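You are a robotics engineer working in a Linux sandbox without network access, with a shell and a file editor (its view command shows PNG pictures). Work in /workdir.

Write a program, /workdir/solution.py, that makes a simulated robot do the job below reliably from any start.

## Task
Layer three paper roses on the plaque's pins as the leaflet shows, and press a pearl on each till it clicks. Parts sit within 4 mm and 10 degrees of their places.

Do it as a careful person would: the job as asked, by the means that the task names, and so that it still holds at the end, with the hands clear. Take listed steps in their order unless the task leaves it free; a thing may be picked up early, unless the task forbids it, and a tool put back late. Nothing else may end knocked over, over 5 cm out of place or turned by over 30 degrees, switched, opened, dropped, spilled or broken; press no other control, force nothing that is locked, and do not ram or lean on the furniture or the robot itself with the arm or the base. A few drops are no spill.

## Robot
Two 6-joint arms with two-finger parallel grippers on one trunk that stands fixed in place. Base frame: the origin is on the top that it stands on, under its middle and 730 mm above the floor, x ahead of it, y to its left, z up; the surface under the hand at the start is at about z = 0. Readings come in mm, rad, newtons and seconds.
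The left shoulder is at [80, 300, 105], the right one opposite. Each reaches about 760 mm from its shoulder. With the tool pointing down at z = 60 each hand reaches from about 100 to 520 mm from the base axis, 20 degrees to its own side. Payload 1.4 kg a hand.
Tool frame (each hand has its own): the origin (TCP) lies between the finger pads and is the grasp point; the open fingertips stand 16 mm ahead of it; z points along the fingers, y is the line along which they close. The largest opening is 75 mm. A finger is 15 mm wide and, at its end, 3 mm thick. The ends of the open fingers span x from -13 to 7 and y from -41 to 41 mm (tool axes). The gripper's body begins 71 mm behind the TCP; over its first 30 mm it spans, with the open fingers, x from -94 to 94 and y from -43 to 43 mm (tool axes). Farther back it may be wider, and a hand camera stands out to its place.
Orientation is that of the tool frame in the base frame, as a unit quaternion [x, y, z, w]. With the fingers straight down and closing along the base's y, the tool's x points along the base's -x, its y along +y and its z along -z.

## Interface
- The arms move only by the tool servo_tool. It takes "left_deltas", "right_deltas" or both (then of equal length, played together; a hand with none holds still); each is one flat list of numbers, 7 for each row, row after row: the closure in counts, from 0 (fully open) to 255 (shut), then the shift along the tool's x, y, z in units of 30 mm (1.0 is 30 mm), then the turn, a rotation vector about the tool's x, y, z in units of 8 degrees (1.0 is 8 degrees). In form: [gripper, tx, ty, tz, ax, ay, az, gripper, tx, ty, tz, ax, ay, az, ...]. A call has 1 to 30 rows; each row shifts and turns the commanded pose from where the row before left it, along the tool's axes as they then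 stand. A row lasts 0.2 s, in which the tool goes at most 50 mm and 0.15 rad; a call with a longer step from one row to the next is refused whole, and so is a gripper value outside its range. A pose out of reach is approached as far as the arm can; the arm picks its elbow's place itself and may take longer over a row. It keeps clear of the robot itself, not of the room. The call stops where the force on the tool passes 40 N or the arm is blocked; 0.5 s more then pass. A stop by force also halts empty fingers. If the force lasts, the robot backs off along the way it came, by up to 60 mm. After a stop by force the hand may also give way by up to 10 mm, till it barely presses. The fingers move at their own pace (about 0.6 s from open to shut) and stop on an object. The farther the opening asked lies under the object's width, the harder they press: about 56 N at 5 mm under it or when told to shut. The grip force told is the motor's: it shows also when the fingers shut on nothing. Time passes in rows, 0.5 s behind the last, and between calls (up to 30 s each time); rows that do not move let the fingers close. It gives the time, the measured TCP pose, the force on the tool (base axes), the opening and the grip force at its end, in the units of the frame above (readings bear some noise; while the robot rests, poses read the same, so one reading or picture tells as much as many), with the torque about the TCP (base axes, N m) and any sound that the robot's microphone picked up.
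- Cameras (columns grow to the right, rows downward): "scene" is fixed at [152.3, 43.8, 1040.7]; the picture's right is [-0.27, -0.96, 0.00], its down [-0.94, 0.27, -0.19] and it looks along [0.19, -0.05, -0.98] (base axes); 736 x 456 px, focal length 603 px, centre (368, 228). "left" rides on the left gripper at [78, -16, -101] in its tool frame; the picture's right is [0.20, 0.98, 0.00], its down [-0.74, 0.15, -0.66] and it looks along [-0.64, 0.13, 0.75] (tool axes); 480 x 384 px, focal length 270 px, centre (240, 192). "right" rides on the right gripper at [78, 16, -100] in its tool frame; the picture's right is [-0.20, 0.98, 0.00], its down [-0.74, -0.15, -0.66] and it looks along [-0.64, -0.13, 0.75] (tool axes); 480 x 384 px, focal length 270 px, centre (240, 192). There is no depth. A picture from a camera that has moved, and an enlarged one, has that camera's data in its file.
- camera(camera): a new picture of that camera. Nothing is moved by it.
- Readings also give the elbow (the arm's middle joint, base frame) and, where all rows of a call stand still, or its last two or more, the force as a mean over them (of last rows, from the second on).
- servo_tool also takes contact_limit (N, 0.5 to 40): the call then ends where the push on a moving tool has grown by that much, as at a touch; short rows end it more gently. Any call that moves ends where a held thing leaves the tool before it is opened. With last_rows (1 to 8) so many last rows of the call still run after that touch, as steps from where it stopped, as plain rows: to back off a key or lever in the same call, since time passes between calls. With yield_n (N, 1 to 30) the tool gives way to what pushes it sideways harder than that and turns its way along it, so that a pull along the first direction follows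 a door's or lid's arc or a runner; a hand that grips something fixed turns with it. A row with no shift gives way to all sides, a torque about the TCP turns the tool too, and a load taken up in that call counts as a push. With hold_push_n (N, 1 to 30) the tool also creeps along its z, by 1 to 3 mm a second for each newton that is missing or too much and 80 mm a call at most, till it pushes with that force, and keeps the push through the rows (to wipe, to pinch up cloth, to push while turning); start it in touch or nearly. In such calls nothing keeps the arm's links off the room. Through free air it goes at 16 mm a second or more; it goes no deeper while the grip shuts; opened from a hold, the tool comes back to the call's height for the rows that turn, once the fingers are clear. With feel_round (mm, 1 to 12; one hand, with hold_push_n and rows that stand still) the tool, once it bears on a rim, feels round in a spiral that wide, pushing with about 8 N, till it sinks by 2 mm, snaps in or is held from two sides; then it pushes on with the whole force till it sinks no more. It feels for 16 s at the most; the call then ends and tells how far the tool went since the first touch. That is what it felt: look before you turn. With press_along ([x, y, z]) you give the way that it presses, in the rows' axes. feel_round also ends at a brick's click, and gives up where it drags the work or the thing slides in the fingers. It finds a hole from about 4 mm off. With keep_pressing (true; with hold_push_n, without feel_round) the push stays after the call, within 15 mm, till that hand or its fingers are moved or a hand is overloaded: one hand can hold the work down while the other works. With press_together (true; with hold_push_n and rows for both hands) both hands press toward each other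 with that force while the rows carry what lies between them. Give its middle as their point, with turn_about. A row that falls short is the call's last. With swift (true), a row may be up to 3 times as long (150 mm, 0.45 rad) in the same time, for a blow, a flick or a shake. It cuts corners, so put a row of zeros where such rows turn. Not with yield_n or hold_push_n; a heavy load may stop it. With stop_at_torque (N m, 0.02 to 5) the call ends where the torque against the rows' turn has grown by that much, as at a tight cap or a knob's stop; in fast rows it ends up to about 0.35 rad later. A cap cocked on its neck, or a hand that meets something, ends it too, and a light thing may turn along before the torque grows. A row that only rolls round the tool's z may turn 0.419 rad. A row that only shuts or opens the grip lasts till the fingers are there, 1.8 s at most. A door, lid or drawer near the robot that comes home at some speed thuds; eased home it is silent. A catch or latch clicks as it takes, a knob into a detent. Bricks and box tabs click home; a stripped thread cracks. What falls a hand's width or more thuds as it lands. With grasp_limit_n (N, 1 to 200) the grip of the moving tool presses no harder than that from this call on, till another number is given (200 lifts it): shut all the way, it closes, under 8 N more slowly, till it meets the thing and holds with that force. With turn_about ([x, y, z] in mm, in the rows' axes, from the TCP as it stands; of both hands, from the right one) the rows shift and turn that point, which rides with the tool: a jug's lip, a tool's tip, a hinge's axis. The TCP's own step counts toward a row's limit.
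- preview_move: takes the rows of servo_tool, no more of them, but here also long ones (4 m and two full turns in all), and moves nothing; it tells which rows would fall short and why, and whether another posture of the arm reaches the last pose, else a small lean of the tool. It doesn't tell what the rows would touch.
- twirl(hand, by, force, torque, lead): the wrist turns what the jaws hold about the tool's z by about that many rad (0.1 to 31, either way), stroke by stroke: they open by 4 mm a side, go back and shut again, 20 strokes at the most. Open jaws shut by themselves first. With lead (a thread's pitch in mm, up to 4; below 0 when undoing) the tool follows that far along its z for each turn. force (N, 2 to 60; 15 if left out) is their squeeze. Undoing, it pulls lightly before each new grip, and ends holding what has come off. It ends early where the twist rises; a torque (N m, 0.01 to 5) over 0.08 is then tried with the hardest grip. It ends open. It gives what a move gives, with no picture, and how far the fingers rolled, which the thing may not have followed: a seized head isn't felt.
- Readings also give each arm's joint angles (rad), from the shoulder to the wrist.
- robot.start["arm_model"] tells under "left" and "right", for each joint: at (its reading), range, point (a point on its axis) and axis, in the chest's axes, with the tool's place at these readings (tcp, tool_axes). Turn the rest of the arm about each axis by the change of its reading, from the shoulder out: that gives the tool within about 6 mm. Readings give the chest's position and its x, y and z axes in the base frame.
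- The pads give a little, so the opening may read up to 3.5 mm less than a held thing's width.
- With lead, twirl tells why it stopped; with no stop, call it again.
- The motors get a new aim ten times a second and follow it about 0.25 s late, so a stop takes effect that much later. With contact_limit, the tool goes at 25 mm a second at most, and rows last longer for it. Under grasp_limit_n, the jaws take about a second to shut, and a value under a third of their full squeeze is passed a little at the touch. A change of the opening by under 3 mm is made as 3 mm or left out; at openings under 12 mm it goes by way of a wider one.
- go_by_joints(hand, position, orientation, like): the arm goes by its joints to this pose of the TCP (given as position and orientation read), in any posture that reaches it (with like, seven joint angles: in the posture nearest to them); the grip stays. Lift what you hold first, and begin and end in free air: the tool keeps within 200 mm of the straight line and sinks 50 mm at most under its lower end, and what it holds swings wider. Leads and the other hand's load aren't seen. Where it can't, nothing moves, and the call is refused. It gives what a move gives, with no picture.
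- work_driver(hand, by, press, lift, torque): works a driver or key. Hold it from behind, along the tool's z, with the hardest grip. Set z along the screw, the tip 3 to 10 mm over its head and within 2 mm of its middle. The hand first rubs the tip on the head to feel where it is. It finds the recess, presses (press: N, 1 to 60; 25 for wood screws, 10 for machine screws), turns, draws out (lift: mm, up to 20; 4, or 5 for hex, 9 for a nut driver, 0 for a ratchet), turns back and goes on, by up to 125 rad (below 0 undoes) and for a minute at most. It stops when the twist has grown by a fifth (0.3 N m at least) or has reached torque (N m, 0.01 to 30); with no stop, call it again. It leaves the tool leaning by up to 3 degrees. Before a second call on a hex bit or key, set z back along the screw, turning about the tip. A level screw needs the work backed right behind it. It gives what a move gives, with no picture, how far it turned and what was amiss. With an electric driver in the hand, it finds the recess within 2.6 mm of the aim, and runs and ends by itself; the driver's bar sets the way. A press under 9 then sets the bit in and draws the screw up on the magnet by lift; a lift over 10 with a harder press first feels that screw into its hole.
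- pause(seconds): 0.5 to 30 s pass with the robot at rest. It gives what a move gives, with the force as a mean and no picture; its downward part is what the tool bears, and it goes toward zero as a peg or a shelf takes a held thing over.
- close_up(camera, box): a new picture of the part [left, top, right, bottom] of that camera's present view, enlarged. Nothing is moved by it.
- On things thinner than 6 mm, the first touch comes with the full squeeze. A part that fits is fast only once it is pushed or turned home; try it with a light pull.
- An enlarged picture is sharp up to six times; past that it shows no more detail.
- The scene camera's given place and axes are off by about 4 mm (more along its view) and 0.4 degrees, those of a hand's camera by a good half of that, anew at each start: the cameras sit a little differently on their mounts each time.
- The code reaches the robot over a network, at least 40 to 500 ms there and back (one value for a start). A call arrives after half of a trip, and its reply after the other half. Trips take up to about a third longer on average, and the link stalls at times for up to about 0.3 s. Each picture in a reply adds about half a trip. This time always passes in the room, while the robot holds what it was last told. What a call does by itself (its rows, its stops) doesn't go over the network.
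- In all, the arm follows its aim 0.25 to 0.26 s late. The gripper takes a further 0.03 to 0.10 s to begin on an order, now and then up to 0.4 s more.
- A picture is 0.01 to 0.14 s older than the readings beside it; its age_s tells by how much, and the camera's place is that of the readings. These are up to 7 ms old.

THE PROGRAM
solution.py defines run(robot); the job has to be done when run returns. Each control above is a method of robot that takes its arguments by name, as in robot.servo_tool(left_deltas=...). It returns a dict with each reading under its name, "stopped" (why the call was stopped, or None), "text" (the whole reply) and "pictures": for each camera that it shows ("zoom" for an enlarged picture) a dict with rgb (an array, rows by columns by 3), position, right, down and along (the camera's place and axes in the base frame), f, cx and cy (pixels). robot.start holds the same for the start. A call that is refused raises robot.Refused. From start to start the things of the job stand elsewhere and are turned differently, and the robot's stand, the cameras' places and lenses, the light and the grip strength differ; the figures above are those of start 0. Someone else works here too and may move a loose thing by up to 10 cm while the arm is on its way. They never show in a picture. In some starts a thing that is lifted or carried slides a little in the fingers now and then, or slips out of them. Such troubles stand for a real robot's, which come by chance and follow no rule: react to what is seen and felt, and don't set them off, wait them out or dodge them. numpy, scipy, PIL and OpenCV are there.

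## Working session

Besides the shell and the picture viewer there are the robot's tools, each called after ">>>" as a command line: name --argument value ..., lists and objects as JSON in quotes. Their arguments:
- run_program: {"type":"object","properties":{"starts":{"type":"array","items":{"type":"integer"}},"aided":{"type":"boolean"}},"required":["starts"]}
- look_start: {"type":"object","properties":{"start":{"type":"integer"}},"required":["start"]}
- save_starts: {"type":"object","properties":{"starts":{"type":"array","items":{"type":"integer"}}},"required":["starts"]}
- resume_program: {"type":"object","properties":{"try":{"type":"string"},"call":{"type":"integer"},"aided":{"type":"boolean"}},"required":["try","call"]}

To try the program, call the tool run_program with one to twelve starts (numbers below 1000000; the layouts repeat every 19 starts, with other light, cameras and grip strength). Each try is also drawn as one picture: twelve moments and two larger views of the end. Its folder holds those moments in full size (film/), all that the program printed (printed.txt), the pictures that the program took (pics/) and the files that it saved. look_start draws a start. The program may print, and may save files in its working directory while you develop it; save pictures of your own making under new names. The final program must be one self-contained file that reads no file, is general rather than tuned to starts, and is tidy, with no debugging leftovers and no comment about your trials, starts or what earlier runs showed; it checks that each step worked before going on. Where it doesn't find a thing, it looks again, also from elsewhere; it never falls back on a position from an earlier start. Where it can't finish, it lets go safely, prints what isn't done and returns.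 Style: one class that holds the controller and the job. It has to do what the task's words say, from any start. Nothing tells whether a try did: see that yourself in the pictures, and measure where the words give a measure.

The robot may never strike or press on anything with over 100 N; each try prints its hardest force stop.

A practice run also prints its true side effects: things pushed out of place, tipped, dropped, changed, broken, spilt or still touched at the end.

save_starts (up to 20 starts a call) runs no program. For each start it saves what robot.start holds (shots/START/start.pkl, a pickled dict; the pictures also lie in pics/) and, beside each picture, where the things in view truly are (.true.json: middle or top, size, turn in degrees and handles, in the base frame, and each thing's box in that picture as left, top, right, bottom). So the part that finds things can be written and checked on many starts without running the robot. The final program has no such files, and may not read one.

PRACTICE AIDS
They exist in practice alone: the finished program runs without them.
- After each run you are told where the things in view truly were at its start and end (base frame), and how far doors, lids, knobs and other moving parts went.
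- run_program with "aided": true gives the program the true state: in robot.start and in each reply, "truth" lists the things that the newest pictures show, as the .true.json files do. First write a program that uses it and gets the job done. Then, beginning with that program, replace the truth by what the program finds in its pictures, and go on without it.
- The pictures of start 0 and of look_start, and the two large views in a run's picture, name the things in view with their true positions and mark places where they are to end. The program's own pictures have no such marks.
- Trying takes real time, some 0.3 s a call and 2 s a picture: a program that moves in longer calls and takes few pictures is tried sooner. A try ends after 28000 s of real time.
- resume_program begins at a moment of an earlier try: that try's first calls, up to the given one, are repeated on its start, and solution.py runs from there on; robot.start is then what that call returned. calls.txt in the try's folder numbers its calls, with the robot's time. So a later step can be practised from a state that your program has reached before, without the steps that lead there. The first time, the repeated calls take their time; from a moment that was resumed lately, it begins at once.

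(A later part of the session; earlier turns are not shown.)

```bash
cd /workdir && cat src/d_parts.py src/e_plan.py
```

```text
    # ---------------------------------------------------------------- finding the parts

    def ground(self, places):
        """Height of the table, the mat or the plaque under these places."""
        on_plaque = (abs((places[..., :2] - self.plaque[:2]) @ self.plaque_frame()[:2, :2]) < PLAQUE_HALF).all(-1)
        return np.where(on_plaque, PLAQUE_TOP, MAT_TOP * (abs(places[..., :2] - self.mat) < MAT_HALF).all(-1))

    def in_workspace(self, place):
        behind_leaflet = place[0] > self.mat[0] + LEAFLET_FOOT and abs(place[1] - self.mat[1]) < LEAFLET_HALF + 100
        return box_distance(place[:2] - self.mat, MAT_HALF) < 160 and not behind_leaflet

    @staticmethod
    def paint(view, points):
        """Mask of what the hull of these points covers in a view."""
        mask = np.zeros(view.rgb.shape[:2], np.uint8)
        if carry(inverse(view.pose), points)[:, 2].min() > 20:
            cv2.fillConvexPoly(mask, cv2.convexHull((project(view, points) * 16).astype(np.int32)), 1, shift=4)
        return mask > 0

    def colours(self, view):
        """Masks of the parts' colours, judged against the mat's; yellow must be stronger against the wooden table."""
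        level = np.log((cv2.GaussianBlur(view.rgb.astype(np.float32), (0, 0), 0.8) + 4) / (view.mat_colour + 4))
        red, blue, light = level[..., 0] - level[..., 1], level[..., 2] - level[..., 1], level.mean(2)
        behind = on_level(view, np.dstack(np.indices(red.shape)[::-1]), MAT_TOP)[..., :2]
        over_mat = (abs(behind - self.mat) < MAT_HALF - 9).all(2)
        pink = (red > 0.18) & (blue > 0.17)
        pink &= ~ndimage.binary_propagation(opened((red > 0.4) & (red - blue > 0.5), 2), mask=red > 0.18)
        return dict(green=(red < -0.33) & (blue < -0.22), teal=(red < -0.48) & (blue >= -0.22), pink=pink,
                    yellow=(blue < np.where(over_mat, -0.26, np.minimum(-0.47 + 0.25 * light, -0.38))) & (red > -0.25),
                    white=(blue - red + 0.25 * light > 0.17) & (abs(red + 0.12) < 0.16) & (light > -0.1))

    def read_colours(self, view, scale):
        """Give a view a map for each colour: 1 where it shows it, -1 where it doesn't, 0 where it can't tell."""
        free, masks = view.free > 0, self.colours(view)
        for index, height in enumerate(self.heights):
            foot = self.pin(index) * [1, 1, 0] + PLAQUE_TOP * UP
            free &= ~self.paint(view, np.vstack([foot + circle(4, 8), foot + circle(4, 8) + 33 * UP]))
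            if height:
                free &= ~self.paint(view, np.vstack([foot + circle(31) + 7 * UP, foot + circle(15) + (8 + 7 * height) * UP]))
        band = carry(self.plaque_frame(), [(x, y, z) for x in (-66, -42) for y in (-118, 118) for z in (MAT_TOP, PLAQUE_TOP)])
        masks["teal"] &= ~self.paint(view, band)
        for colour in ("green",) + ROSES:
            filled = np.zeros(free.shape, np.uint8)
            patches = opened(masks[colour] & free, 0.7 * scale).astype(np.uint8)
            for contour in cv2.findContours(patches, cv2.RETR_EXTERNAL, cv2.CHAIN_APPROX_SIMPLE)[0]:
                cv2.fillPoly(filled, [cv2.convexHull(contour) if colour == "green" else contour], 1)
            masks[colour] = filled > 0
        masks["white"] = opened(masks["white"], 1.5 * scale)
        view.maps = {colour: ((2 * mask - 1) * free).astype(np.float32) for colour, mask in masks.items()}
        view.maps["yellow"] *= masks["yellow"] | (view.rgb[..., 0] < 248) | (view.rgb[..., 1] < 225)
        view.maps["white"] *= ~opened(masks["white"], 10 * scale)
        light = np.log(view.rgb.astype(np.float32) + 8).max(2)
        dip = cv2.morphologyEx(cv2.GaussianBlur(light, (0, 0), 0.4 * scale), cv2.MORPH_BLACKHAT, np.ones((int(8 * scale),) * 2))
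        view.slopes = slopes(view, 0.25 * scale)
        view.maps["hole"] = cv2.GaussianBlur(np.minimum(dip / 0.4, 1) * free, (0, 0), 1.2 * scale)

    def resting(self, kind, centres, axes):
        """Middles, skins and normals of parts with these axes, let down onto the ground at these places."""
        points, normals = (each @ standing(axes).transpose(0, 2, 1) for each in self.skins[kind])
        points = points + centres[:, None] * [1, 1, 0]
        lift = (self.ground(points) - points[..., 2]).max(1)
        return np.c_[centres[:, :2], lift], points + lift[:, None, None] * UP, normals

    def agreement(self, part, view, centres, points, normals):
        """Areas of these skins: where a view bears them out, where it doesn't, and all that faces it."""
        facing = np.maximum(np.einsum("hpi,hi->hp", normals, unit(view.pose[:3, 3] - centres)), 0)
        pixels = project(view, points)
        seen = sample(view.maps[part.colour], pixels)
        if part.kind == "pearl":
            sleeve = self.skins["pearl"][0][:, 2] < SLEEVE - MIDDLE
            seen = np.where(sleeve, sample(view.maps["yellow"], pixels), seen)
        return (facing * np.maximum(seen, 0)).sum(1), (facing * np.maximum(-seen, 0)).sum(1), facing.sum(1)

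    @staticmethod
    def pearl_edges(view, centres, axes):
        """The share of these pearls' outlines along which a view shows an edge."""
        across = circle(1, 36) @ standing(unit(centres.mean(0) - view.pose[:3, 3])).T
        along = axes @ across.T
        spokes = across - along[..., None] * axes[:, None]
        profile = np.array(PROFILES["pearl"]) - (0, MIDDLE)
        corner = profile[(np.dstack([np.linalg.norm(spokes, axis=2), along]) @ profile.T).argmax(2)]
        pixels = project(view, centres[:, None] + unit(spokes + 1e-9) * corner[..., :1] + axes[:, None] * corner[..., 1:])
        sides = (np.roll(pixels, -1, 1) - pixels)[:, :, None] + 1e-9
        pixels = pixels[:, :, None] + sides * np.array([[1 / 6], [3 / 6], [5 / 6]])
        strength = edge_strength(view.slopes, pixels, unit(sides)[..., ::-1] * (1, -1)) * sample(view.free, pixels)
        length = np.linalg.norm(sides, axis=3)
        return ((strength / (strength + 0.012)) * length).sum((1, 2)) / (3 * length.sum((1, 2)))

    def fit_part(self, part):
        """Set the part where, and as, it fits its sightings best; upright unless a tilt fits clearly better."""
        def scores(centres, axes):
            centres, points, normals = self.resting(part.kind, centres, axes)
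            total = -0.2 * WIDTHS[part.kind] ** 2 * len(part.sightings) * (axes[:, 2] < -0.3) * (part.kind != "pearl")
            for view in part.sightings:
                borne, belied, _ = self.agreement(part, view, centres, points, normals)
                if part.kind == "pearl":
                    total = total + borne - 0.4 * belied + 150 * self.pearl_edges(view, centres, axes)
                else:
                    facing = (unit(view.pose[:3, 3] - centres) * axes).sum(1, keepdims=True)
                    hole = sample(view.maps["hole"], project(view, centres + axes * (HUB * (facing > 0) - MIDDLE)))
                    total = total + borne - belied + 2 * WIDTHS[part.kind] * hole * (abs(facing[:, 0]) > 0.5)
            return centres, total

        def polish(centre, axis, wobble):
            for spread in (2.5, 1.6, 1.0, 0.6, 0.35, 0.2):
                steps = np.vstack([np.zeros(6), self.random.normal(size=(40, 6))]) * spread
                axes = unit(axis + wobble * steps[:, 3:])
                centres, score = scores(centre + steps[:, :3], axes)
                centre, axis = centres[score.argmax()], axes[score.argmax()]
            return score.max(), centre, axis

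        eye = part.sightings[-1].pose[:3, 3]
        axes = np.vstack([UP, part.axis, unit(self.random.normal(size=(200, 3)))])
        centres = np.tile(part.centre, (len(axes), 1))
        for _ in range(2):
            heights = self.resting(part.kind, centres, axes)[0][:, 2:]
            centres = eye + (part.centre - eye) * (heights - eye[2]) / (part.centre[2] - eye[2])
        upright = polish(centres[0], UP, 0.0)
        centres += (upright[1] - centres[0]) * (part.kind != "pearl")
        order, starts = np.argsort(-scores(centres, axes)[1]), [1]
        for each in order[:40]:
            if (axes[starts] @ axes[each]).max() < 0.85 and len(starts) < 6:
                starts.append(each)
        tilted = max((polish(centres[each], axes[each], 0.08) for each in starts), key=lambda fit: fit[0])
        fits = [upright]
        if tilted[2][2] < 0.97 or np.ptp(self.ground(tilted[1] + circle(WIDTHS[part.kind] / 4, 8))):
            fits.append((tilted[0] - max(0.6 * WIDTHS[part.kind], 14) * len(part.sightings), *tilted[1:]))
        if part.kind == "pearl":
            fits.append(polish(tilted[1], unit(tilted[2] * [1, 1, 0] + 1e-6), np.array([0.08, 0.08, 0])))
        part.score, part.centre, part.axis = max(fits, key=lambda fit: fit[0])

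    def judge(self, part, view):
        """The shares of a part that a view can judge and that it bears out, and the part's mask there."""
        lying = self.resting(part.kind, part.centre[None], part.axis[None])
        borne, belied, whole = (each[0] for each in self.agreement(part, view, *lying))
        return (borne + belied) / whole, borne / (borne + belied + 1e-6), self.paint(view, lying[1][0])

    def blobs(self, view, colour, taken):
        """Patches of a colour that no known part explains: their middles near the ground, their lengths and masks."""
        _, labels, stats, middles = cv2.connectedComponentsWithStats(((view.maps[colour] > 0) & ~taken).astype(np.uint8))
        for label in np.flatnonzero(stats[1:, 4] >= 12) + 1:
            centre = on_level(view, middles[label], MAT_TOP + MIDDLE)
            centre = on_level(view, middles[label], self.ground(centre) + MIDDLE)
            sight = centre - view.pose[:3, 3]
            if -sight[2] > 0.5 * np.linalg.norm(sight) and self.in_workspace(centre):
                spots = unit(rays(view, np.argwhere(labels == label)[:, ::-1])) * np.linalg.norm(sight)
                breadth, length = 4 * np.sqrt(np.linalg.eigvalsh(np.cov(spots.T))[1:])
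                yield centre, breadth, length, labels == label

    def stands_out(self, view, patch):
        """Whether a white patch is neither glare nor a corner of the plaque."""
        corners = [(*(PLAQUE_HALF * (x, y)), z) for x in (-1, 1) for y in (-1, 1) for z in (MAT_TOP, PLAQUE_TOP)]
        on_plaque = self.paint(view, carry(self.plaque_frame(), corners))[patch].mean() > 0.5
        return not on_plaque and np.median(view.rgb[patch]) > 1.55 * np.median(view.rgb[widened(patch, 6) & ~widened(patch, 3)])

    def forget(self, part):
        self.parts = [each for each in self.parts if each is not part]
        self.last_seen[part.kind, part.colour] = part.centre

    def observe(self, hand, view, but=None):
        """Bring the list of loose parts up to date with the view that the hand has."""
        self.read_colours(view, 1.3)
        taken = np.zeros(view.free.shape, bool)
        for part in self.parts:
            judged, borne, mask = self.judge(part, view)
            in_plain_view = judged > 0.7 and unit(view.pose[:3, 3] - part.centre)[2] > 0.65
            if part is not but and in_plain_view and borne < (0.12 if part.kind == "pearl" else 0.3):
                self.forget(part)
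            else:
                taken |= widened(mask, 4 + 0.12 * np.sqrt(mask.sum()))
        for colour, possible in KINDS_OF_COLOUR.items():
            for centre, breadth, length, patch in self.blobs(view, colour, taken):
                kinds = [kind for kind in possible if 0.55 < length / WIDTHS[kind] < 1.5 and breadth > 0.25 * WIDTHS[kind]]
                whole = (view.free[widened(patch, 2)] > 0).mean() > 0.97
                if kinds and whole and not taken[widened(patch, 1)].any() and (colour != "white" or self.stands_out(view, patch)):
                    part = self.name_blob(self.enlarge(hand, view, centre, 0.6 * length + 18), kinds, colour, centre)
                    if part:
                        self.parts.append(part)
                        taken |= widened(self.judge(part, view)[2], 3)

    def name_blob(self, close, kinds, colour, centre):
        """The part that an enlarged patch of colour is, if any."""
        self.read_colours(close, close.scale)
        found = []
        for kind in kinds:
            part = Record(kind=kind, colour="white" if kind == "pearl" else colour, centre=centre, axis=UP, sightings=[close])
            self.fit_part(part)
            if self.is_borne_out(part, close):
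                found.append(part)
        return max(found, key=lambda part: part.score, default=None)

    def is_borne_out(self, part, close):
        """Whether an enlarged view shows this part, with little of its colour round it."""
        judged, borne, mask = self.judge(part, close)
        rim = widened(mask, 3.5 * close.scale) & ~widened(mask, 1.5 * close.scale)
        spill = (close.maps["yellow" if part.kind == "pearl" else part.colour][rim] > 0).sum() / max(rim.sum(), 1)
        if part.kind == "pearl":
            edges = self.pearl_edges(close, part.centre[None], part.axis[None])[0]
            fits = borne > 0.15 and edges > 0.7
        else:
            edges, fits = 0, borne > 0.77
        part.quality = judged, borne, spill, edges
        return fits and judged > 0.4 and spill < 0.25 and self.in_workspace(part.centre)

    # ---------------------------------------------------------------- planning

    @staticmethod
    def foot(hand):
        return hand.points[0, :2] + hand.errors[18:20]

    def bearing(self, hand, places):
        outward = places[..., :2] - self.foot(hand)
        return np.arctan2(outward[..., 1], outward[..., 0])

    def distance(self, hand, places):
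        return np.linalg.norm(places[..., :2] - self.foot(hand), axis=-1)

    def nearest_hand(self, place):
        return min(self.hands.values(), key=lambda hand: self.distance(hand, place))

    @staticmethod
    def gripper_points(opening):
        """Points round the fingers, the gripper's body and the camera, in the tool frame."""
        finger = [(x, opening / 2 + y, z) for z, back, thick in ((16, -4, 3), (4, -16, 5), (-8, -27, 7), (-30, -47, 15))
                  for x in (7, (7 + back) / 2, back) for y in (0, thick)]
        body = [(x, y, -66) for x in np.linspace(-97, 97, 7) for y in (0, 23, 46)]
        rear = [(x, y, -104) for x in (-97, 108) for y in (0, 23, 46)]
        half = np.array(finger + body + rear)
        return np.vstack([half, half * [1, -1, 1]])

    def gaps(self, points, but):
        """How far points are from the things on the mat and round it, but for one part."""
        flat, height = points[..., :2], points[..., 2]
        on_plaque = (flat - self.plaque[:2]) @ self.plaque_frame()[:2, :2]
        blocks = [(box_distance(on_plaque, PLAQUE_HALF), PLAQUE_TOP - 4)]
        for index, count in enumerate(self.heights):
            apart = np.linalg.norm(on_plaque - PINS[index], axis=-1)
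            blocks += [(apart - 7, PIN_TOP + 10 * (count == len(STEPS)))] + [(apart - 29, PLAQUE_TOP + 9 + 5.5 * count)] * (count > 0)
        for part in self.parts:
            if part is not but:
                radius = WIDTHS[part.kind] / 2 + 3 * (part.kind == "pearl")
                blocks.append((np.linalg.norm(flat - part.centre[:2], axis=-1) - radius,
                               part.centre[2] + 8 + 0.7 * radius * np.hypot(*part.axis[:2])))
        leaflet = np.maximum(self.mat[0] + LEAFLET_FOOT + LEAFLET_SLOPE * height - flat[..., 0],
                             abs(flat[..., 1] - self.mat[1]) - LEAFLET_HALF)
        return np.min([leaflet] + [np.maximum(outside, height - top) for outside, top in blocks], 0)

    def crowding(self, poses, part):
        """A cost for each tool pose that grows as the open gripper comes near other things."""
        points = self.gripper_points(WIDTHS[part.kind] + SPARE_OPENING) @ poses[:, :3, :3].transpose(0, 2, 1) + poses[:, None, :3, 3]
        over_mat = np.maximum(box_distance(points[..., :2] - self.mat, MAT_HALF), points[..., 2] + 4 - MAT_TOP)
        gaps = np.min([self.gaps(points, part), over_mat, points[..., 2] + 4], 0)
        return np.maximum(5.5 - gaps.min(1), 0) ** 2

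    def grasp(self, part, heading, lean, depth=1.0):
        """Tool pose that holds a part at its widest, with the fingertips as deep as its support allows."""
        rotation, widest = attitude(heading, lean), part.centre + 4 * part.axis
        reserve = 7.0 if part.kind != "pearl" else 3.5 if part.axis[2] > 0.8 else 5.5
        pose = pose_with(rotation, widest, (0.5 + 5 * np.sin(lean), 0, TIP - reserve * depth))
        support = (part.centre + self.skins[part.kind][0] @ standing(part.axis).T)[:, 2].min()
        lowest = carry(pose, [(7, 0, TIP), (-4, 0, TIP)])[:, 2].min()
        return pose @ frame(None, (0, 0, -max(support + 1.5 - lowest, 0) / np.cos(lean)))

    def over_pin(self, hand, index, lean, base, gap):
        """Tool pose that holds a part's base, a point of the tool, this far over a pin's tip."""
        return pose_with(attitude(self.bearing(hand, self.pin(index)), lean), self.pin(index) + gap * UP, base)

    def plan(self, part, index, variety):
        """The best grasp of a part, to take it to a pin or else to set it down upright and within better reach."""
        ways = [(heading, lean, depth) for heading in np.radians(np.arange(0, 360, 10)) for lean in LEANS for depth in (1.0, 0.55)]
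        poses = np.array([self.grasp(part, *way) for way in ways])
        ready = part.axis[2] == 1 and self.is_on_level(part)
        ends = FLIP_LEANS if part.axis[2] < -0.3 and part.kind != "pearl" else LEANS
        options = []
        for (heading, lean, depth), pose, cost in zip(ways, poses, self.crowding(poses, part)):
            tilt = np.arctan2(part.axis[:2] @ (np.cos(heading), np.sin(heading)), part.axis[2])
            skew = np.arcsin(abs(pose[:3, 1] @ part.axis))
            cost += 3 * (depth < 1) + 2 * abs(lean) + variety * self.random.random() ** 0.3
            for hand in self.hands.values():
                twist = abs((heading - self.bearing(hand, part.centre) + np.pi) % (2 * np.pi) - np.pi)
                effort = cost + 0.7 * twist ** 2 + self.distance(hand, part.centre) / 400
                if ready and 0 <= lean <= np.radians(HOLE_IN_VIEW[part.kind]):
                    options.append((effort + 3 * lean, hand, pose, lean, None))
                for end in ends[np.argsort(abs(ends - lean - tilt))[:3]]:
                    left = np.hypot(lean + tilt - end, skew)
                    if part.kind != "pearl" or left < np.radians(29):
                        options.append((effort + 9 + 2 * abs(end) + (left / 0.17) ** 2 + (skew / 0.14) ** 2, hand, pose, lean, end))
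                if part.kind == "pearl" and part.axis[2] < 0.8:
                    options.append((effort + 27 + (min(skew, np.pi / 2 - skew) / 0.25) ** 2, hand, pose, lean, lean))
        best, least, strains = None, np.inf, {}
        for cost, hand, pose, lean, end in sorted(options, key=lambda option: option[0]):
            if cost >= least:
                break
            plan = Record(part=part, hand=hand, pose=pose, lean=lean, end=end, index=index)
            picking, putting = (hand.side, pose.tobytes()), (hand.side, end, lean)
            if picking not in strains:
                strains[picking] = 0.2 * self.strain(hand, pose)
            if putting not in strains and strains[picking] < np.inf:
                if end is None:
                    strains[putting] = self.strain(hand, self.over_pin(hand, index, lean, (0, 0, TIP + 6), 4))
                else:
                    strains[putting] = np.inf if self.plan_put(plan, end) is None else 0.0
            cost += strains[picking] + strains.get(putting, 0)
            if cost < least:
                best, least = plan, cost
        if best is None:
            raise RuntimeError("no hand can take it where it lies")
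        return best

    def strain(self, hand, pose):
        """A cost of a tool pose that grows as the elbow straightens, which makes the arm unsteady."""
        joints = self.reach(hand, pose, 0.065)
        return np.inf if joints is None else (max(1.05 - joints[2], 0) / 0.13) ** 2

    def is_on_level(self, part):
        heights = self.ground(part.centre + circle(4, 8))
        return np.ptp(heights) == 0 and abs(part.centre[2] - MIDDLE - heights[0]) < 0.3

    def plan_put(self, plan, lean):
        """Tool pose that sets the grasped part down at a free spot of the mat, handy for its pin."""
        hand, part = plan.hand, plan.part
        held = inverse(plan.pose) @ frame(standing(part.axis), part.centre)
        level = attitude(0, lean) @ held[:3, :3]
        height = MAT_TOP - (self.skins[part.kind][0] @ level[2]).min()
        spots = np.mgrid[-125:126:25, -340:341:25].reshape(2, -1).T + self.mat
        spots = np.c_[spots, np.full(len(spots), height)]
        room = np.minimum(self.gaps(spots * [1, 1, 0] + MAT_TOP * UP, part) - WIDTHS[part.kind] / 2, 45)
        usable = (room > 10) & (self.distance(hand, spots) > 170) & (self.distance(hand, spots) < 480)
        spots, room = spots[usable], room[usable]
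        server = self.nearest_hand(self.pin(plan.index))
        cost = ((45 - room) / 12) ** 2 + np.maximum(self.distance(server, spots) - 370, 0) / 15 + abs(self.distance(hand, spots) - 290) / 100
        cost += np.linalg.norm(spots - self.pin(plan.index), axis=1) / 150
        twists = np.radians([0, 40, -40, 80, -80])
        poses = np.array([pose_with(attitude(self.bearing(hand, spot) + twist, lean), spot, held[:3, 3])
                          for twist in twists for spot in spots]).reshape(-1, 4, 4)
        if not len(poses):
            return None
        lowest = (poses[:, 2] @ np.array([(7, 0, TIP, 1), (-4, 0, TIP, 1)]).T).min(1)
        poses[:, 2, 3] += np.maximum(MAT_TOP + 1.5 - lowest, 0)
        cost = np.tile(cost, len(twists)) + np.repeat(twists ** 2, len(spots)) + self.crowding(poses, part)
        if part.kind == "pearl" and level[2, 2] < 0.8:
            dome_outward = ((poses[:, :2, :3] @ held[:3, 2]) * unit(poses[:, :2, 3] - self.foot(server))).sum(1)
            cost += 8 * np.maximum(dome_outward + 0.2, 0)
        for each in np.argsort(cost):
            if cost[each] < 40 and self.reach(hand, poses[each], 0.07) is not None:
                return poses[each]
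        return None
```

```bash
cd /workdir && cat src/f_round.py src/g_hold.py src/h_job.py src/y_tmp.py; cat lm.py t32.py
```

```text
    # ---------------------------------------------------------------- looking round

    def round_foot(self, hand, radius, outward, height, lean):
        """Tool pose at a distance from the arm's foot, so many degrees to its own side."""
        heading = np.radians(outward) * (1 if hand.side == "left" else -1)
        place = self.foot(hand) + radius * np.array([np.cos(heading), np.sin(heading)])
        return pose_with(attitude(heading, np.radians(lean)), np.r_[place, height])

    @staticmethod
    def raised(pose, height):
        """A tool pose, lifted so that the fingertips are at least at this height."""
        return nudged(pose, np.r_[0, 0, max(height - carry(pose, (0, 0, TIP))[2], 0), 0, 0, 0])

    def park(self, hand):
        if not hand.parked:
            self.go(hand, [self.raised(self.tool(hand), 120), self.round_foot(hand, 170, 20, 170, 15)])
            hand.parked = True

    def travel(self, hand, pose):
        """Take the tool up, over and down to a pose, with the other hand out of the way."""
        for other in self.hands.values():
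            if other is not hand:
                self.park(other)
        hand.parked = False
        here = self.tool(hand)
        way = difference(pose, here)
        if np.hypot(*way[:2]) < 10 and np.linalg.norm(way[3:]) < 0.2:
            return self.go(hand, [pose])
        over = [self.raised(each, CLEAR_HEIGHT) for each in (here, pose) if carry(each, (0, 0, TIP))[2] < CLEAR_HEIGHT - 5]
        return self.go(hand, over + [pose])

    def calibrate(self, hand):
        """Learn an arm's errors over the mat, and tie the arm to the mat's middle. Gives the views."""
        views = [self.view_of(self.robot.start["pictures"][hand.side])]
        self.fit_mount(hand, views)
        self.locate(hand, views[0])
        for place in FIRST_LOOKS:
            self.go(hand, [self.round_foot(hand, *place)])
            views.append(self.look(hand))
        self.park(hand)
        lines = np.round(np.vstack([view.on_grid for view in views]) / GRID).astype(int)
        if len(lines) < 200:
            raise RuntimeError("the mat is not in view")
        ahead = np.convolve(np.bincount(lines[:, 0].clip(0)), np.ones(int(2 * MAT_HALF[0] / GRID))).argmax()
        rows, counts = np.unique(lines[:, 1], return_counts=True)
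        side = 1 if hand.side == "left" else -1
        last_lines = np.array([ahead, side * (side * rows[counts >= 8]).max()]) * GRID
        middle = last_lines - (MAT_HALF - GRID / 2) * (1, side)
        self.mat = middle if self.mat is None else self.mat
        hand.errors[18:20] += self.mat - middle
        hand.knows_mat = True
        for view in views:
            view.pose[:2, 3] += self.mat - middle
        return views

    def look_at(self, place, height=110.0):
        """Look at a place of the table from above, with the nearer hand; from higher up beyond the mat's ends."""
        hand = self.nearest_hand(place)
        radius = np.clip(self.distance(hand, place) - 30, 140, 430)
        outward = np.degrees(self.bearing(hand, place)) * (1 if hand.side == "left" else -1)
        height += 25 * (abs(place[1] - self.mat[1]) > MAT_HALF[1] - 80)
        self.travel(hand, self.round_foot(hand, radius, np.clip(outward, -75, 75), height, -8 * (radius < 220)))
        if hand.opening < FULL_OPENING - 5:
            self.set_grip(hand, FULL_OPENING)
        return hand, self.look(hand)

    def search(self, is_found, near, rounds=3):
        """Look the table over, from near a place outward and then again from elsewhere, till something is found."""
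        for offset, height in (((0, 0), 110), ((-60, 80), 140), ((10, -50), 105))[:rounds]:
            last = np.asarray(near[:2])
            places = [last, *(np.mgrid[-170:151:160, -400:401:160].reshape(2, -1).T + self.mat + offset)]
            while places and not is_found():
                hand = self.nearest_hand(last)
                cost = [np.linalg.norm(each - last) + np.linalg.norm(each - near[:2]) + 150 * (self.nearest_hand(each) is not hand)
                        for each in places]
                last = places.pop(int(np.argmin(cost)))
                self.observe(*self.look_at(last, height))
        return is_found()

    # ---------------------------------------------------------------- taking and setting down

    def settle(self, hand, point, goal, sideways, upward, tries=4):
        """Bring a point of the tool to a goal, going by the arm's readings; True if it was there already."""
        for count in range(tries):
            place = carry(self.tool(hand), point)
            miss = goal - place
            if np.hypot(*miss[:2]) < sideways and abs(miss[2]) < upward:
                return count == 0
            self.shift(hand, place, miss * [1, 1, abs(miss[2]) > 0.7 * upward])
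        return False

    def inspect(self, hand, part):
        """Look closely at a part; False if it is gone or doesn't lie as was thought."""
        view = self.look(hand)
        self.observe(hand, view, part)
        centre, axis = part.centre, part.axis
        close = self.enlarge(hand, view, centre, WIDTHS[part.kind] / 2 + 16)
        self.read_colours(close, close.scale)
        part.sightings = [close] if part.kind == "pearl" else part.sightings[-2:] + [close]
        self.fit_part(part)
        if len(part.sightings) > 1 and min(self.judge(part, each)[1] for each in part.sightings) < 0.85:
            part.sightings = [close]
            self.fit_part(part)
        if not self.is_borne_out(part, close):
            self.forget(part)
            self.observe(hand, view)
            return False
        sure = part.axis[2] == 1 or part.kind == "pearl" or len(part.sightings) > 1
        return sure and np.linalg.norm(part.centre - centre) < 6 and part.axis @ axis > 0.975

    def pick(self, plan):
        """Close the fingers on a part; False if that didn't work."""
        hand, part = plan.hand, plan.part
        width, before = WIDTHS[part.kind], part.centre
        self.travel(hand, nudged(plan.pose, np.r_[0, 0, 32, 0, 0, 0]))
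        self.set_grip(hand, width + SPARE_OPENING)
        if not self.inspect(hand, part):
            return False
        plan.pose = nudged(plan.pose, np.r_[part.centre - before, 0, 0, 0])
        self.go(hand, [nudged(plan.pose, np.r_[0, 0, 1.5, 0, 0, 0])], 10)
        self.settle(hand, (0, 0, TIP), carry(plan.pose, (0, 0, TIP)), 1.3, 1.2)
        self.set_grip(hand, 0, 8, grasp_limit_n=SQUEEZE[part.kind])
        if not -4 < hand.opening - width < (5 if part.kind == "pearl" else 2):
            self.misses.append(part.centre)
            self.forget(part)
            self.let_go(hand, width + SPARE_OPENING)
            return False
        plan.pose, plan.width, hand.load = self.tool(hand), hand.opening, plan
        self.forget(part)
        return True

    def let_go(self, hand, opening):
        """Open the fingers and lift them clear."""
        hand.load = None
        self.set_grip(hand, opening, 2)
        self.go(hand, [nudged(self.tool(hand), np.r_[0, 0, 32, 0, 0, 0])], 15)

    def put_down(self, plan):
        """Set the held part down on a free spot, and see how it lies there."""
        hand, part = plan.hand, plan.part
        held = inverse(plan.pose) @ frame(standing(part.axis), part.centre)
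        pose = self.plan_put(plan, plan.lean if plan.end is None else plan.end)
        if pose is None:
            raise RuntimeError("there is no room to set it down")
        self.travel(hand, nudged(pose, np.r_[0, 0, 20, 0, 0, 0]))
        self.look(hand)
        self.go(hand, [nudged(pose, np.r_[0, 0, 1.5, 0, 0, 0])], 10)
        self.settle(hand, (0, 0, TIP), carry(pose, (0, 0, TIP)), 4.0, 1.0)
        self.last_seen[part.kind, part.colour] = (self.tool(hand) @ held)[:3, 3]
        self.let_go(hand, WIDTHS[part.kind] + SPARE_OPENING)
        self.set_grip(hand, FULL_OPENING)
        self.observe(hand, self.look(hand))

    # ---------------------------------------------------------------- building the roses

    def measure_hold(self, plan):
        """Find the base of a part in the tool's frame, while it is held but still stands on the ground."""
        hand, part = plan.hand, plan.part
        view = self.look(hand)
        tool, base = self.tool(hand), part.centre - MIDDLE * UP
        base = carry(tool, carry(inverse(tool), base) * (1, 0, 1))
        close = self.enlarge(hand, view, base + HUB * UP, 15)
        pixel, clarity = self.find_mark(close, part.kind, base, UP, 3.5)
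        plan.base, plan.axis = carry(inverse(tool), on_level(close, pixel, part.centre[2] - MIDDLE)), UP @ tool[:3, :3]
        plan.clarity = clarity
        if clarity < 1.3 or abs(plan.base[1]) > 2:
            raise RuntimeError("it doesn't sit straight in the fingers")

    def check_hold(self, plan, view):
        """Make sure that the part hasn't slid in the fingers."""
        tool = self.tool(plan.hand)
        base = carry(tool, plan.base)
        close = self.enlarge(plan.hand, view, base + HUB * UP, 15)
        pixel, clarity = self.find_mark(close, plan.part.kind, base, tool[:3, :3] @ plan.axis, 3.5)
        plan.slid = (pixel - project(close, base)) / close.scale, clarity
        if np.linalg.norm(pixel - project(close, base)) > 0.7 * close.scale:
            raise RuntimeError("it has slid in the fingers")

    def look_at_plaque(self, hand):
        view = self.look(hand)
        self.sees_plaque = self.track_plaque(view)
        if not self.sees_plaque:
            raise RuntimeError("the plaque isn't where it was")
        return view

    def line_up(self, hand, point, index, offset, tolerance):
        """Bring a point of the tool to an offset from a pin's tip, by eye."""
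        for _ in range(8):
            self.look_at_plaque(hand)
            if self.settle(hand, point, self.pin(index) + offset, tolerance, 1.7, 1):
                break

    def thread(self, plan):
        """Slide the held part onto its pin."""
        hand, index, is_pearl = plan.hand, plan.index, plan.part.kind == "pearl"
        deep_enough = 4.0 if is_pearl else 5.5

        def depth():
            return PIN_TOP - carry(self.tool(hand), plan.base)[2]

        for offset in ((0, 0), (0.8, 0), (-0.4, 0.7), (-0.4, -0.7)):
            self.travel(hand, self.over_pin(hand, index, plan.lean, plan.base, 7))
            view = self.look_at_plaque(hand)
            self.check_hold(plan, view)
            self.settle(hand, plan.base, self.pin(index) + (*offset, 3.5), 1.0, 1.7, 2)
            self.line_up(hand, plan.base, index, (*offset, 3), 0.5)
            for _ in range(7):
                if depth() < deep_enough + 1:
                    base = carry(self.tool(hand), plan.base)
                    self.shift(hand, base, np.r_[(self.pin(index) - base)[:2] + offset, -3.5])
            if is_pearl and depth() < deep_enough + 1:
                self.bear_down(hand, 22, lambda: depth() > deep_enough + 1)
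            if self.has_clicked:
                return
            self.check_hold(plan, self.look_at_plaque(hand))
            if depth() > deep_enough:
                return
        raise RuntimeError("it doesn't go on its pin")

    def is_on_pin(self, kind, index):
        """Whether a look at a pin shows a pearl on it, or its topmost hub as high as the next layer's should be."""
        pin = self.pin(index)
        hand = min(self.hands.values(), key=lambda hand: np.linalg.norm(self.tool(hand)[:3, 3] - pin))
        self.travel(hand, self.over_pin(hand, index, 0, (0, 0, TIP), 36))
        view = self.look_at_plaque(hand)
        pin, hub = self.pin(index), PLAQUE_TOP + self.heights[index] * PITCH + HUB
        close = self.enlarge(hand, view, np.r_[pin[:2], hub], 22)
        close.slopes = slopes(close, 1.3)
        if kind == "pearl":
            centres = pin + np.mgrid[-1:1.1:0.25, -1:1.1:0.25, -2:4.1:0.5].reshape(3, -1).T
            self.seat_info = self.pearl_edges(close, centres, UP + 0 * centres).max()
            return self.pearl_edges(close, centres, UP + 0 * centres).max() > 0.7
        toward = unit((close.pose[:3, 3] - pin) * (1, 1, 0))
        spokes = circle(1)[circle(1) @ toward > 0.2]
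        rises, plays = np.mgrid[PLAQUE_TOP - PIN_TOP:0:0.25, -0.9:0.91:0.15].reshape(2, -1, 1, 1)
        arcs = pin + rises * UP + plays * np.cross(UP, toward) + HOLE * spokes
        score = np.sqrt(edge_strength(close.slopes, *outline(close, arcs, np.cross(UP, spokes)))).mean(1)
        self.seat_info = PIN_TOP + rises[score.argmax()].item() - hub, score.max() / np.median(score)
        return abs(PIN_TOP + rises[score.argmax()].item() - hub) < 0.45 * PITCH and score.max() > 1.8 * np.median(score)

    def press(self, index):
        """Press the pearl on a pin with the shut fingertips till it clicks."""
        hand, tips, top = self.nearest_hand(self.pin(index)), np.array([1.5, 0, TIP]), PEARL - 6.5

        def is_through():
            miss = carry(self.tool(hand), tips) - self.pin(index)
            return self.has_clicked or miss[2] < top - 6.5 or np.hypot(*miss[:2]) > 4.5

        self.set_grip(hand, 0, 4)
        for most in (38, 46, 54):
            self.travel(hand, self.over_pin(hand, index, 0, tips, top + 7))
            self.line_up(hand, tips, index, (0, 0, top + 3), 0.9)
            self.settle(hand, tips, self.pin(index) + (top - 0.5) * UP, 1.5, 1.0, 2)
            self.bear_down(hand, most, is_through)
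            if self.has_clicked:
                return
        raise RuntimeError("the pearl doesn't click")

    # ---------------------------------------------------------------- the job

    def locate_plaque(self, views=()):
        """Find the plaque in these views, and else look the mat over for it."""
        views = list(views)
        for offset in ((-50, 0), (-50, 160), (-50, -160), (-130, 80), (-130, -80), (70, 80), (70, -80), (-50, 0)):
            guess = self.find_plaque(views)
            if guess is not None:
                self.plaque = guess
                views.append(self.look_at(guess[:2])[1])
                self.sees_plaque = self.track_plaque(views[-1])
                if self.sees_plaque:
                    return
            views.append(self.look_at(self.mat + offset, 150)[1])
        raise RuntimeError("the plaque is not in view")

    def recover(self):
        """Get the hands empty and under control, and the plaque in view, after a step that failed."""
        for hand in self.hands.values():
            plan = hand.load
            if plan:
                self.last_seen[plan.part.kind, plan.part.colour] = self.tool(hand)[:3, 3]
                self.note(self.robot.pause(seconds=0.8))
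                if self.has_clicked or hand.opening < plan.width - 5:
                    hand.load = None
                    self.set_grip(hand, plan.width + 8, 4)
            if hand.adrift:
                self.regain(hand)
            if hand.load:
                self.put_down(plan)
        if not self.sees_plaque:
            self.locate_plaque()

    def bring(self, kind, index, variety):
        """One try at leaving a part on a pin; False where the part only was set upright or looked at anew."""
        colour = dict(leaf="green", pearl="white").get(kind, ROSES[index])
        server = self.nearest_hand(self.pin(index))

        def candidates():
            return [part for part in self.parts if (part.kind, part.colour) == (kind, colour)]

        def effort(part):
            misses = sum(np.linalg.norm(part.centre - place) < 15 for place in self.misses)
            return self.distance(server, part.centre) - 150 * (part.axis[2] == 1) + 200 * misses

        if not self.search(candidates, self.last_seen.get((kind, colour), self.pin(index))):
            raise LookupError("it is nowhere to be seen")
        plan = self.plan(min(candidates(), key=effort), index, variety)
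        if not self.pick(plan):
            return False
        if plan.end is not None:
            self.put_down(plan)
            return False
        self.measure_hold(plan)
        self.last_seen[kind, colour] = self.pin(index)
        self.thread(plan)
        self.let_go(plan.hand, WIDTHS[kind] + 8)
        return True

    def add(self, kind, index):
        """Put a part on a pin, and press it home if it is a pearl; where a try fails, try in other ways."""
        trouble, may_be_on, self.has_clicked = "it can't be taken", False, False
        for attempt in range(24):
            try:
                self.recover()
                if self.has_clicked or (may_be_on and self.is_on_pin(kind, index)):
                    if kind == "pearl" and not self.has_clicked:
                        self.press(index)
                    self.heights[index] += 1
                    return
                may_be_on = self.bring(kind, index, max(attempt - 3, 0) * 2.0)
            except (RuntimeError, self.robot.Refused) as error:
                trouble, may_be_on = error, True
                self.trouble(error)
        raise LookupError(trouble)

    def build(self):
        self.locate_plaque([view for hand in self.hands.values() for view in self.calibrate(hand)])
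        self.search(lambda: len(self.parts) >= len(STEPS) * len(ROSES), self.mat + (0, MAT_HALF[1]), 1)
        for kind in STEPS:
            for index in range(len(ROSES)):
                self.add(kind, index)
        for hand in self.hands.values():
            self.park(hand)

    def __init__(self, robot):
        self.robot = robot
        self.hands = {side: self.new_hand(side) for side in SIDES} if robot else {}
        self.plaque = self.mat = None
        self.parts, self.last_seen = [], {}
        self.heights, self.misses = [0] * len(ROSES), []
        self.has_clicked = self.sees_plaque = False
        self.skins = {kind: skin(kind) for kind in STEPS}
        self.random = np.random.default_rng(0)
import sys,pickle,numpy as np,cv2,glob,os
def tile(ims,cols,w,out='tmp/a.png'):
    ims=[cv2.resize(i,(w,int(w*.8)),interpolation=cv2.INTER_AREA if i.shape[1]>w else cv2.INTER_CUBIC) for i in ims]
    while len(ims)%cols: ims.append(0*ims[0])
    cv2.imwrite(out,np.vstack([np.hstack(ims[k:k+cols]) for k in range(0,len(ims),cols)])[...,::-1])
class Pic(dict):
    def __getitem__(s,k):
        if k=='rgb' and 'jpg' in s: return np.ascontiguousarray(cv2.imdecode(np.frombuffer(s['jpg'],np.uint8),1)[...,::-1])
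        return dict.__getitem__(s,k)
def load(run):
    d=glob.glob(f'/workdir/runs/{run}*')[0]
    if os.path.exists(d+'/log.pkl'): return pickle.load(open(d+'/log.pkl','rb'))
    log=[]; f=open(d+'/log.stream','rb')
    while 1:
        try: e=pickle.load(f)
        except Exception: break
        e[2]['pictures']={k:Pic(v) for k,v in e[2]['pictures'].items()}; log.append(e)
    return log
def lab(im,t): im=np.ascontiguousarray((255*(im/255)**.8).astype('u1')); cv2.putText(im,str(t),(4,18),0,.6,(255,255,0),2); return im
def pic(log,i): return list(log[int(i)][2]['pictures'].values())[0]['rgb']
if __name__=='__main__':
    log=load(sys.argv[1])
    tile([lab(pic(log,i),i) for i in sys.argv[4:]],int(sys.argv[2]),int(sys.argv[3]))
from rp import *
def aims_of(log,side):
    """replay the commanded poses: joint aims for every row"""
    class R: start=log[0][2]
    J=RoseJob(R); H=J.hands[side]; pose=J.chain(H,H.aim)[0]; q=H.aim.copy(); out={}
    for i,(n,k,r) in enumerate(log):
        if n=='servo_tool' and side+'_deltas' in k:
            A=[]
            for row in np.reshape(k[side+'_deltas'],(-1,7)):
                pose=pose@frame(turn(row[4:]*rad(8)),row[1:4]*30)
                for _ in range(4):
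                    p,Jm=J.chain(H,q); q=q+np.linalg.solve(Jm,difference(pose,p))
                A.append(q.copy())
            out[i]=(np.array(A),J.joints_of(H,r))
    return J,H,out
if __name__=='__main__':
    np.set_printoptions(precision=1,suppress=True,linewidth=220)
    log=load(sys.argv[1]); J,H,out=aims_of(log,sys.argv[2]); last=None
    for i,(A,q) in out.items():
        if int(sys.argv[3])<=i<=int(sys.argv[4]) and last is not None:
            print(i,len(A),'lead',(A[max(-2,-len(A))]-last)*1e3,'went',(q-last)*1e3,'slack',(A[-1]-q)*1e3,'dz',(J.chain(H,q)[0]-J.chain(H,last)[0])[:3,3])
        last=q
    print(q, J.chain(H,out[int(sys.argv[3])+1][1] if int(sys.argv[3])+1 in out else q)[1][:3])
```

```bash
cd /workdir && grep MAP runs/018_start900/out.txt | cut -c1-420 | head -30; cat rp.py
```

```text
[ 14    26] MAP 0 14 0 36 left hand would fall short: row 9, 10, 11, 12, 13, 14, 15, 16, 17, 18, 19, 20, 21, 22, 23 (row 9: the arm would meet the robot's body; short by 6.0 mm and 0.0 rad; no clear posture reaches the last pose from here)
[ 14    26] MAP 0 14 0 20 left hand would fall short: row 10, 11, 12, 13, 14, 15, 16, 17, 18, 19, 20, 21, 22, 23 (row 10: the arm would meet the robot's body; short by 8.0 mm and 0.0 rad; no clear posture reaches the last pose from here)
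[ 14    26] MAP 0 14 0 0 left hand would fall short: row 15, 16, 17, 18, 19, 20, 21, 22, 23 (row 15: the arm would meet the robot's body; short by 12.0 mm and 0.0 rad; no clear posture reaches the last pose from here)
[ 14    26] MAP 0 14 0 -20 left hand would fall short: row 19, 20, 21, 22, 23 (row 19: the arm would meet the robot's body; short by 5.0 mm and 0.0 rad; no clear posture reaches the last pose from here; it does with the tool turned by [0.0, 0.524, 0.0] rad about the base axes)
[ 14    26] MAP 0 14 0 -36 left hand would fall short: row 1, 2, 3, 4, 5, 23 (row 1: joint 4 at its end (1 is at the shoulder); short by 36.0 mm and 0.227 rad; no clear posture reaches the last pose from here; it does with the tool turned by [-0.157, 0.192, 0.105] rad about the base axes)
[ 14    26] MAP 0 14 45 36 left hand would fall short: row 17, 18, 19, 20, 21, 22, 23 (row 17: the arm would meet the robot's body; short by 10.0 mm and 0.0 rad; no clear posture reaches the last pose from here)
[ 14    26] MAP 0 14 45 20 left hand would fall short: row 18, 19, 20, 21, 22, 23 (row 18: the arm would meet the robot's body; short by 10.0 mm and 0.0 rad; no clear posture reaches the last pose from here)
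[ 14    26] MAP 0 14 45 0 left hand would fall short: row 21, 22, 23 (row 21: the arm would meet the robot's body; short by 12.0 mm and 0.0 rad; no clear posture reaches the last pose from here)
[ 14    26] MAP 0 14 45 -20 every row is in reach
[ 14    26] MAP 0 14 45 -36 every row is in reach
[ 14    26] MAP 0 14 90 36 left hand would fall short: row 15, 16, 17, 18, 19, 20, 21, 22, 23 (row 15: joint 6 at its end (1 is at the shoulder); short by 11.0 mm and 0.0 rad; no clear posture reaches the last pose from here)
[ 14    26] MAP 0 14 90 20 left hand would fall short: row 18, 19, 20, 21, 22, 23 (row 18: the arm would meet the robot's body; short by 12.0 mm and 0.0 rad; no clear posture reaches the last pose from here)
[ 14    26] MAP 0 14 90 0 left hand would fall short: row 18, 19, 20, 21, 22, 23 (row 18: the arm would meet the robot's body; short by 13.0 mm and 0.0 rad; no clear posture reaches the last pose from here)
[ 14    26] MAP 0 14 90 -20 left hand would fall short: row 18, 19, 20, 21, 22, 23 (row 18: the arm would meet the robot's body; short by 6.0 mm and 0.0 rad; no clear posture reaches the last pose from here)
[ 14    26] MAP 0 14 90 -36 left hand would fall short: row 20, 21, 22, 23 (row 20: the arm would meet the robot's body; short by 10.0 mm and 0.0 rad; no clear posture reaches the last pose from here)
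[ 14    26] MAP 0 14 -60 36 left hand would fall short: row 17, 18, 19, 20, 21, 22, 23 (row 17: the arm would meet the robot's body; short by 10.0 mm and 0.0 rad; no clear posture reaches the last pose from here)
[ 14    26] MAP 0 14 -60 20 left hand would fall short: row 17, 18, 19, 20, 21, 22, 23 (row 17: the arm would meet the robot's body; short by 9.0 mm and 0.0 rad; no clear posture reaches the last pose from here)
[ 14    26] MAP 0 14 -60 0 left hand would fall short: row 19, 20, 21, 22, 23 (row 19: the arm would meet the robot's body; short by 12.0 mm and 0.0 rad; no clear posture reaches the last pose from here)
[ 14    26] MAP 0 14 -60 -20 left hand would fall short: row 21, 22, 23 (row 21: the arm would meet the robot's body; short by 13.0 mm and 0.0 rad; no clear posture reaches the last pose from here)
[ 14    26] MAP 0 14 -60 -36 left hand would fall short: row 21, 22, 23 (row 21: the arm would meet the robot's body; short by 8.0 mm and 0.0 rad; no clear posture reaches the last pose from here)
[ 14    26] MAP 0 46 0 36 left hand would fall short: row 8, 9, 10, 11, 12, 13, 14, 15, 16, 17, 18, 19, 20, 21, 22, 23 (row 8: the arm would meet the robot's body; short by 5.0 mm and 0.0 rad; no clear posture reaches the last pose from here)
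[ 14    26] MAP 0 46 0 20 left hand would fall short: row 11, 12, 13, 14, 15, 16, 17, 18, 19, 20, 21, 22, 23 (row 11: the arm would meet the robot's body; short by 9.0 mm and 0.0 rad; no clear posture reaches the last pose from here)
[ 14    26] MAP 0 46 0 0 left hand would fall short: row 16, 17, 18, 19, 20, 21, 22, 23 (row 16: the arm would meet the robot's body; short by 6.0 mm and 0.0 rad; no clear posture reaches the last pose from here; it does with the tool turned by [0.367, 0.367, 0.0] rad about the base axes)
[ 14    26] MAP 0 46 0 -20 left hand would fall short: row 21, 22, 23 (row 21: the arm would meet the robot's body; short by 8.0 mm and 0.0 rad; no clear posture reaches the last pose from here; it does with the tool turned by [0.175, 0.192, -0.07] rad about the base axes)
[ 14    26] MAP 0 46 0 -36 left hand would fall short: row 1, 2, 3, 4, 5, 6, 7, 8, 9, 23 (row 1: joint 4 at its end (1 is at the shoulder); short by 33.0 mm and 0.349 rad; no clear posture reaches the last pose from here; it does with the tool turned by [0.0, 0.262, 0.0] rad about the base axes)
[ 14    26] MAP 0 46 45 36 left hand would fall short: row 16, 17, 18, 19, 20, 21, 22, 23 (row 16: the arm would meet the robot's body; short by 4.0 mm and 0.0 rad; no clear posture reaches the last pose from here)
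[ 14    26] MAP 0 46 45 20 left hand would fall short: row 18, 19, 20, 21, 22, 23 (row 18: the arm would meet the robot's body; short by 5.0 mm and 0.0 rad; no clear posture reaches the last pose from here)
[ 14    26] MAP 0 46 45 0 left hand would fall short: row 21, 22, 23 (row 21: the arm would meet the robot's body; short by 12.0 mm and 0.0 rad; no clear posture reaches the last pose from here)
[ 14    26] MAP 0 46 45 -20 left hand would fall short: row 23 (row 23: the arm would meet the robot's body; short by 10.0 mm and 0.0 rad; no clear posture reaches the last pose from here)
[ 14    26] MAP 0 46 45 -36 left hand would fall short: row 1, 2, 3, 23 (row 1: joint 4 at its end (1 is at the shoulder); short by 24.0 mm and 0.401 rad; no clear posture reaches the last pose from here; it does with the tool turned by [-0.017, 0.244, -0.105] rad about the base axes)
from dev import *
from lm import *
class Replay:
    class Refused(Exception): pass
    def __init__(s,log): s.log=log; s.i=0; s.start=log[0][2]; s.tag=None
    def __getattr__(s,n):
        def f(**k):
            s.i+=1
            assert s.log[s.i][0]==n,(s.i,n,s.log[s.i][0])
            return s.log[s.i][2]
        return f
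```

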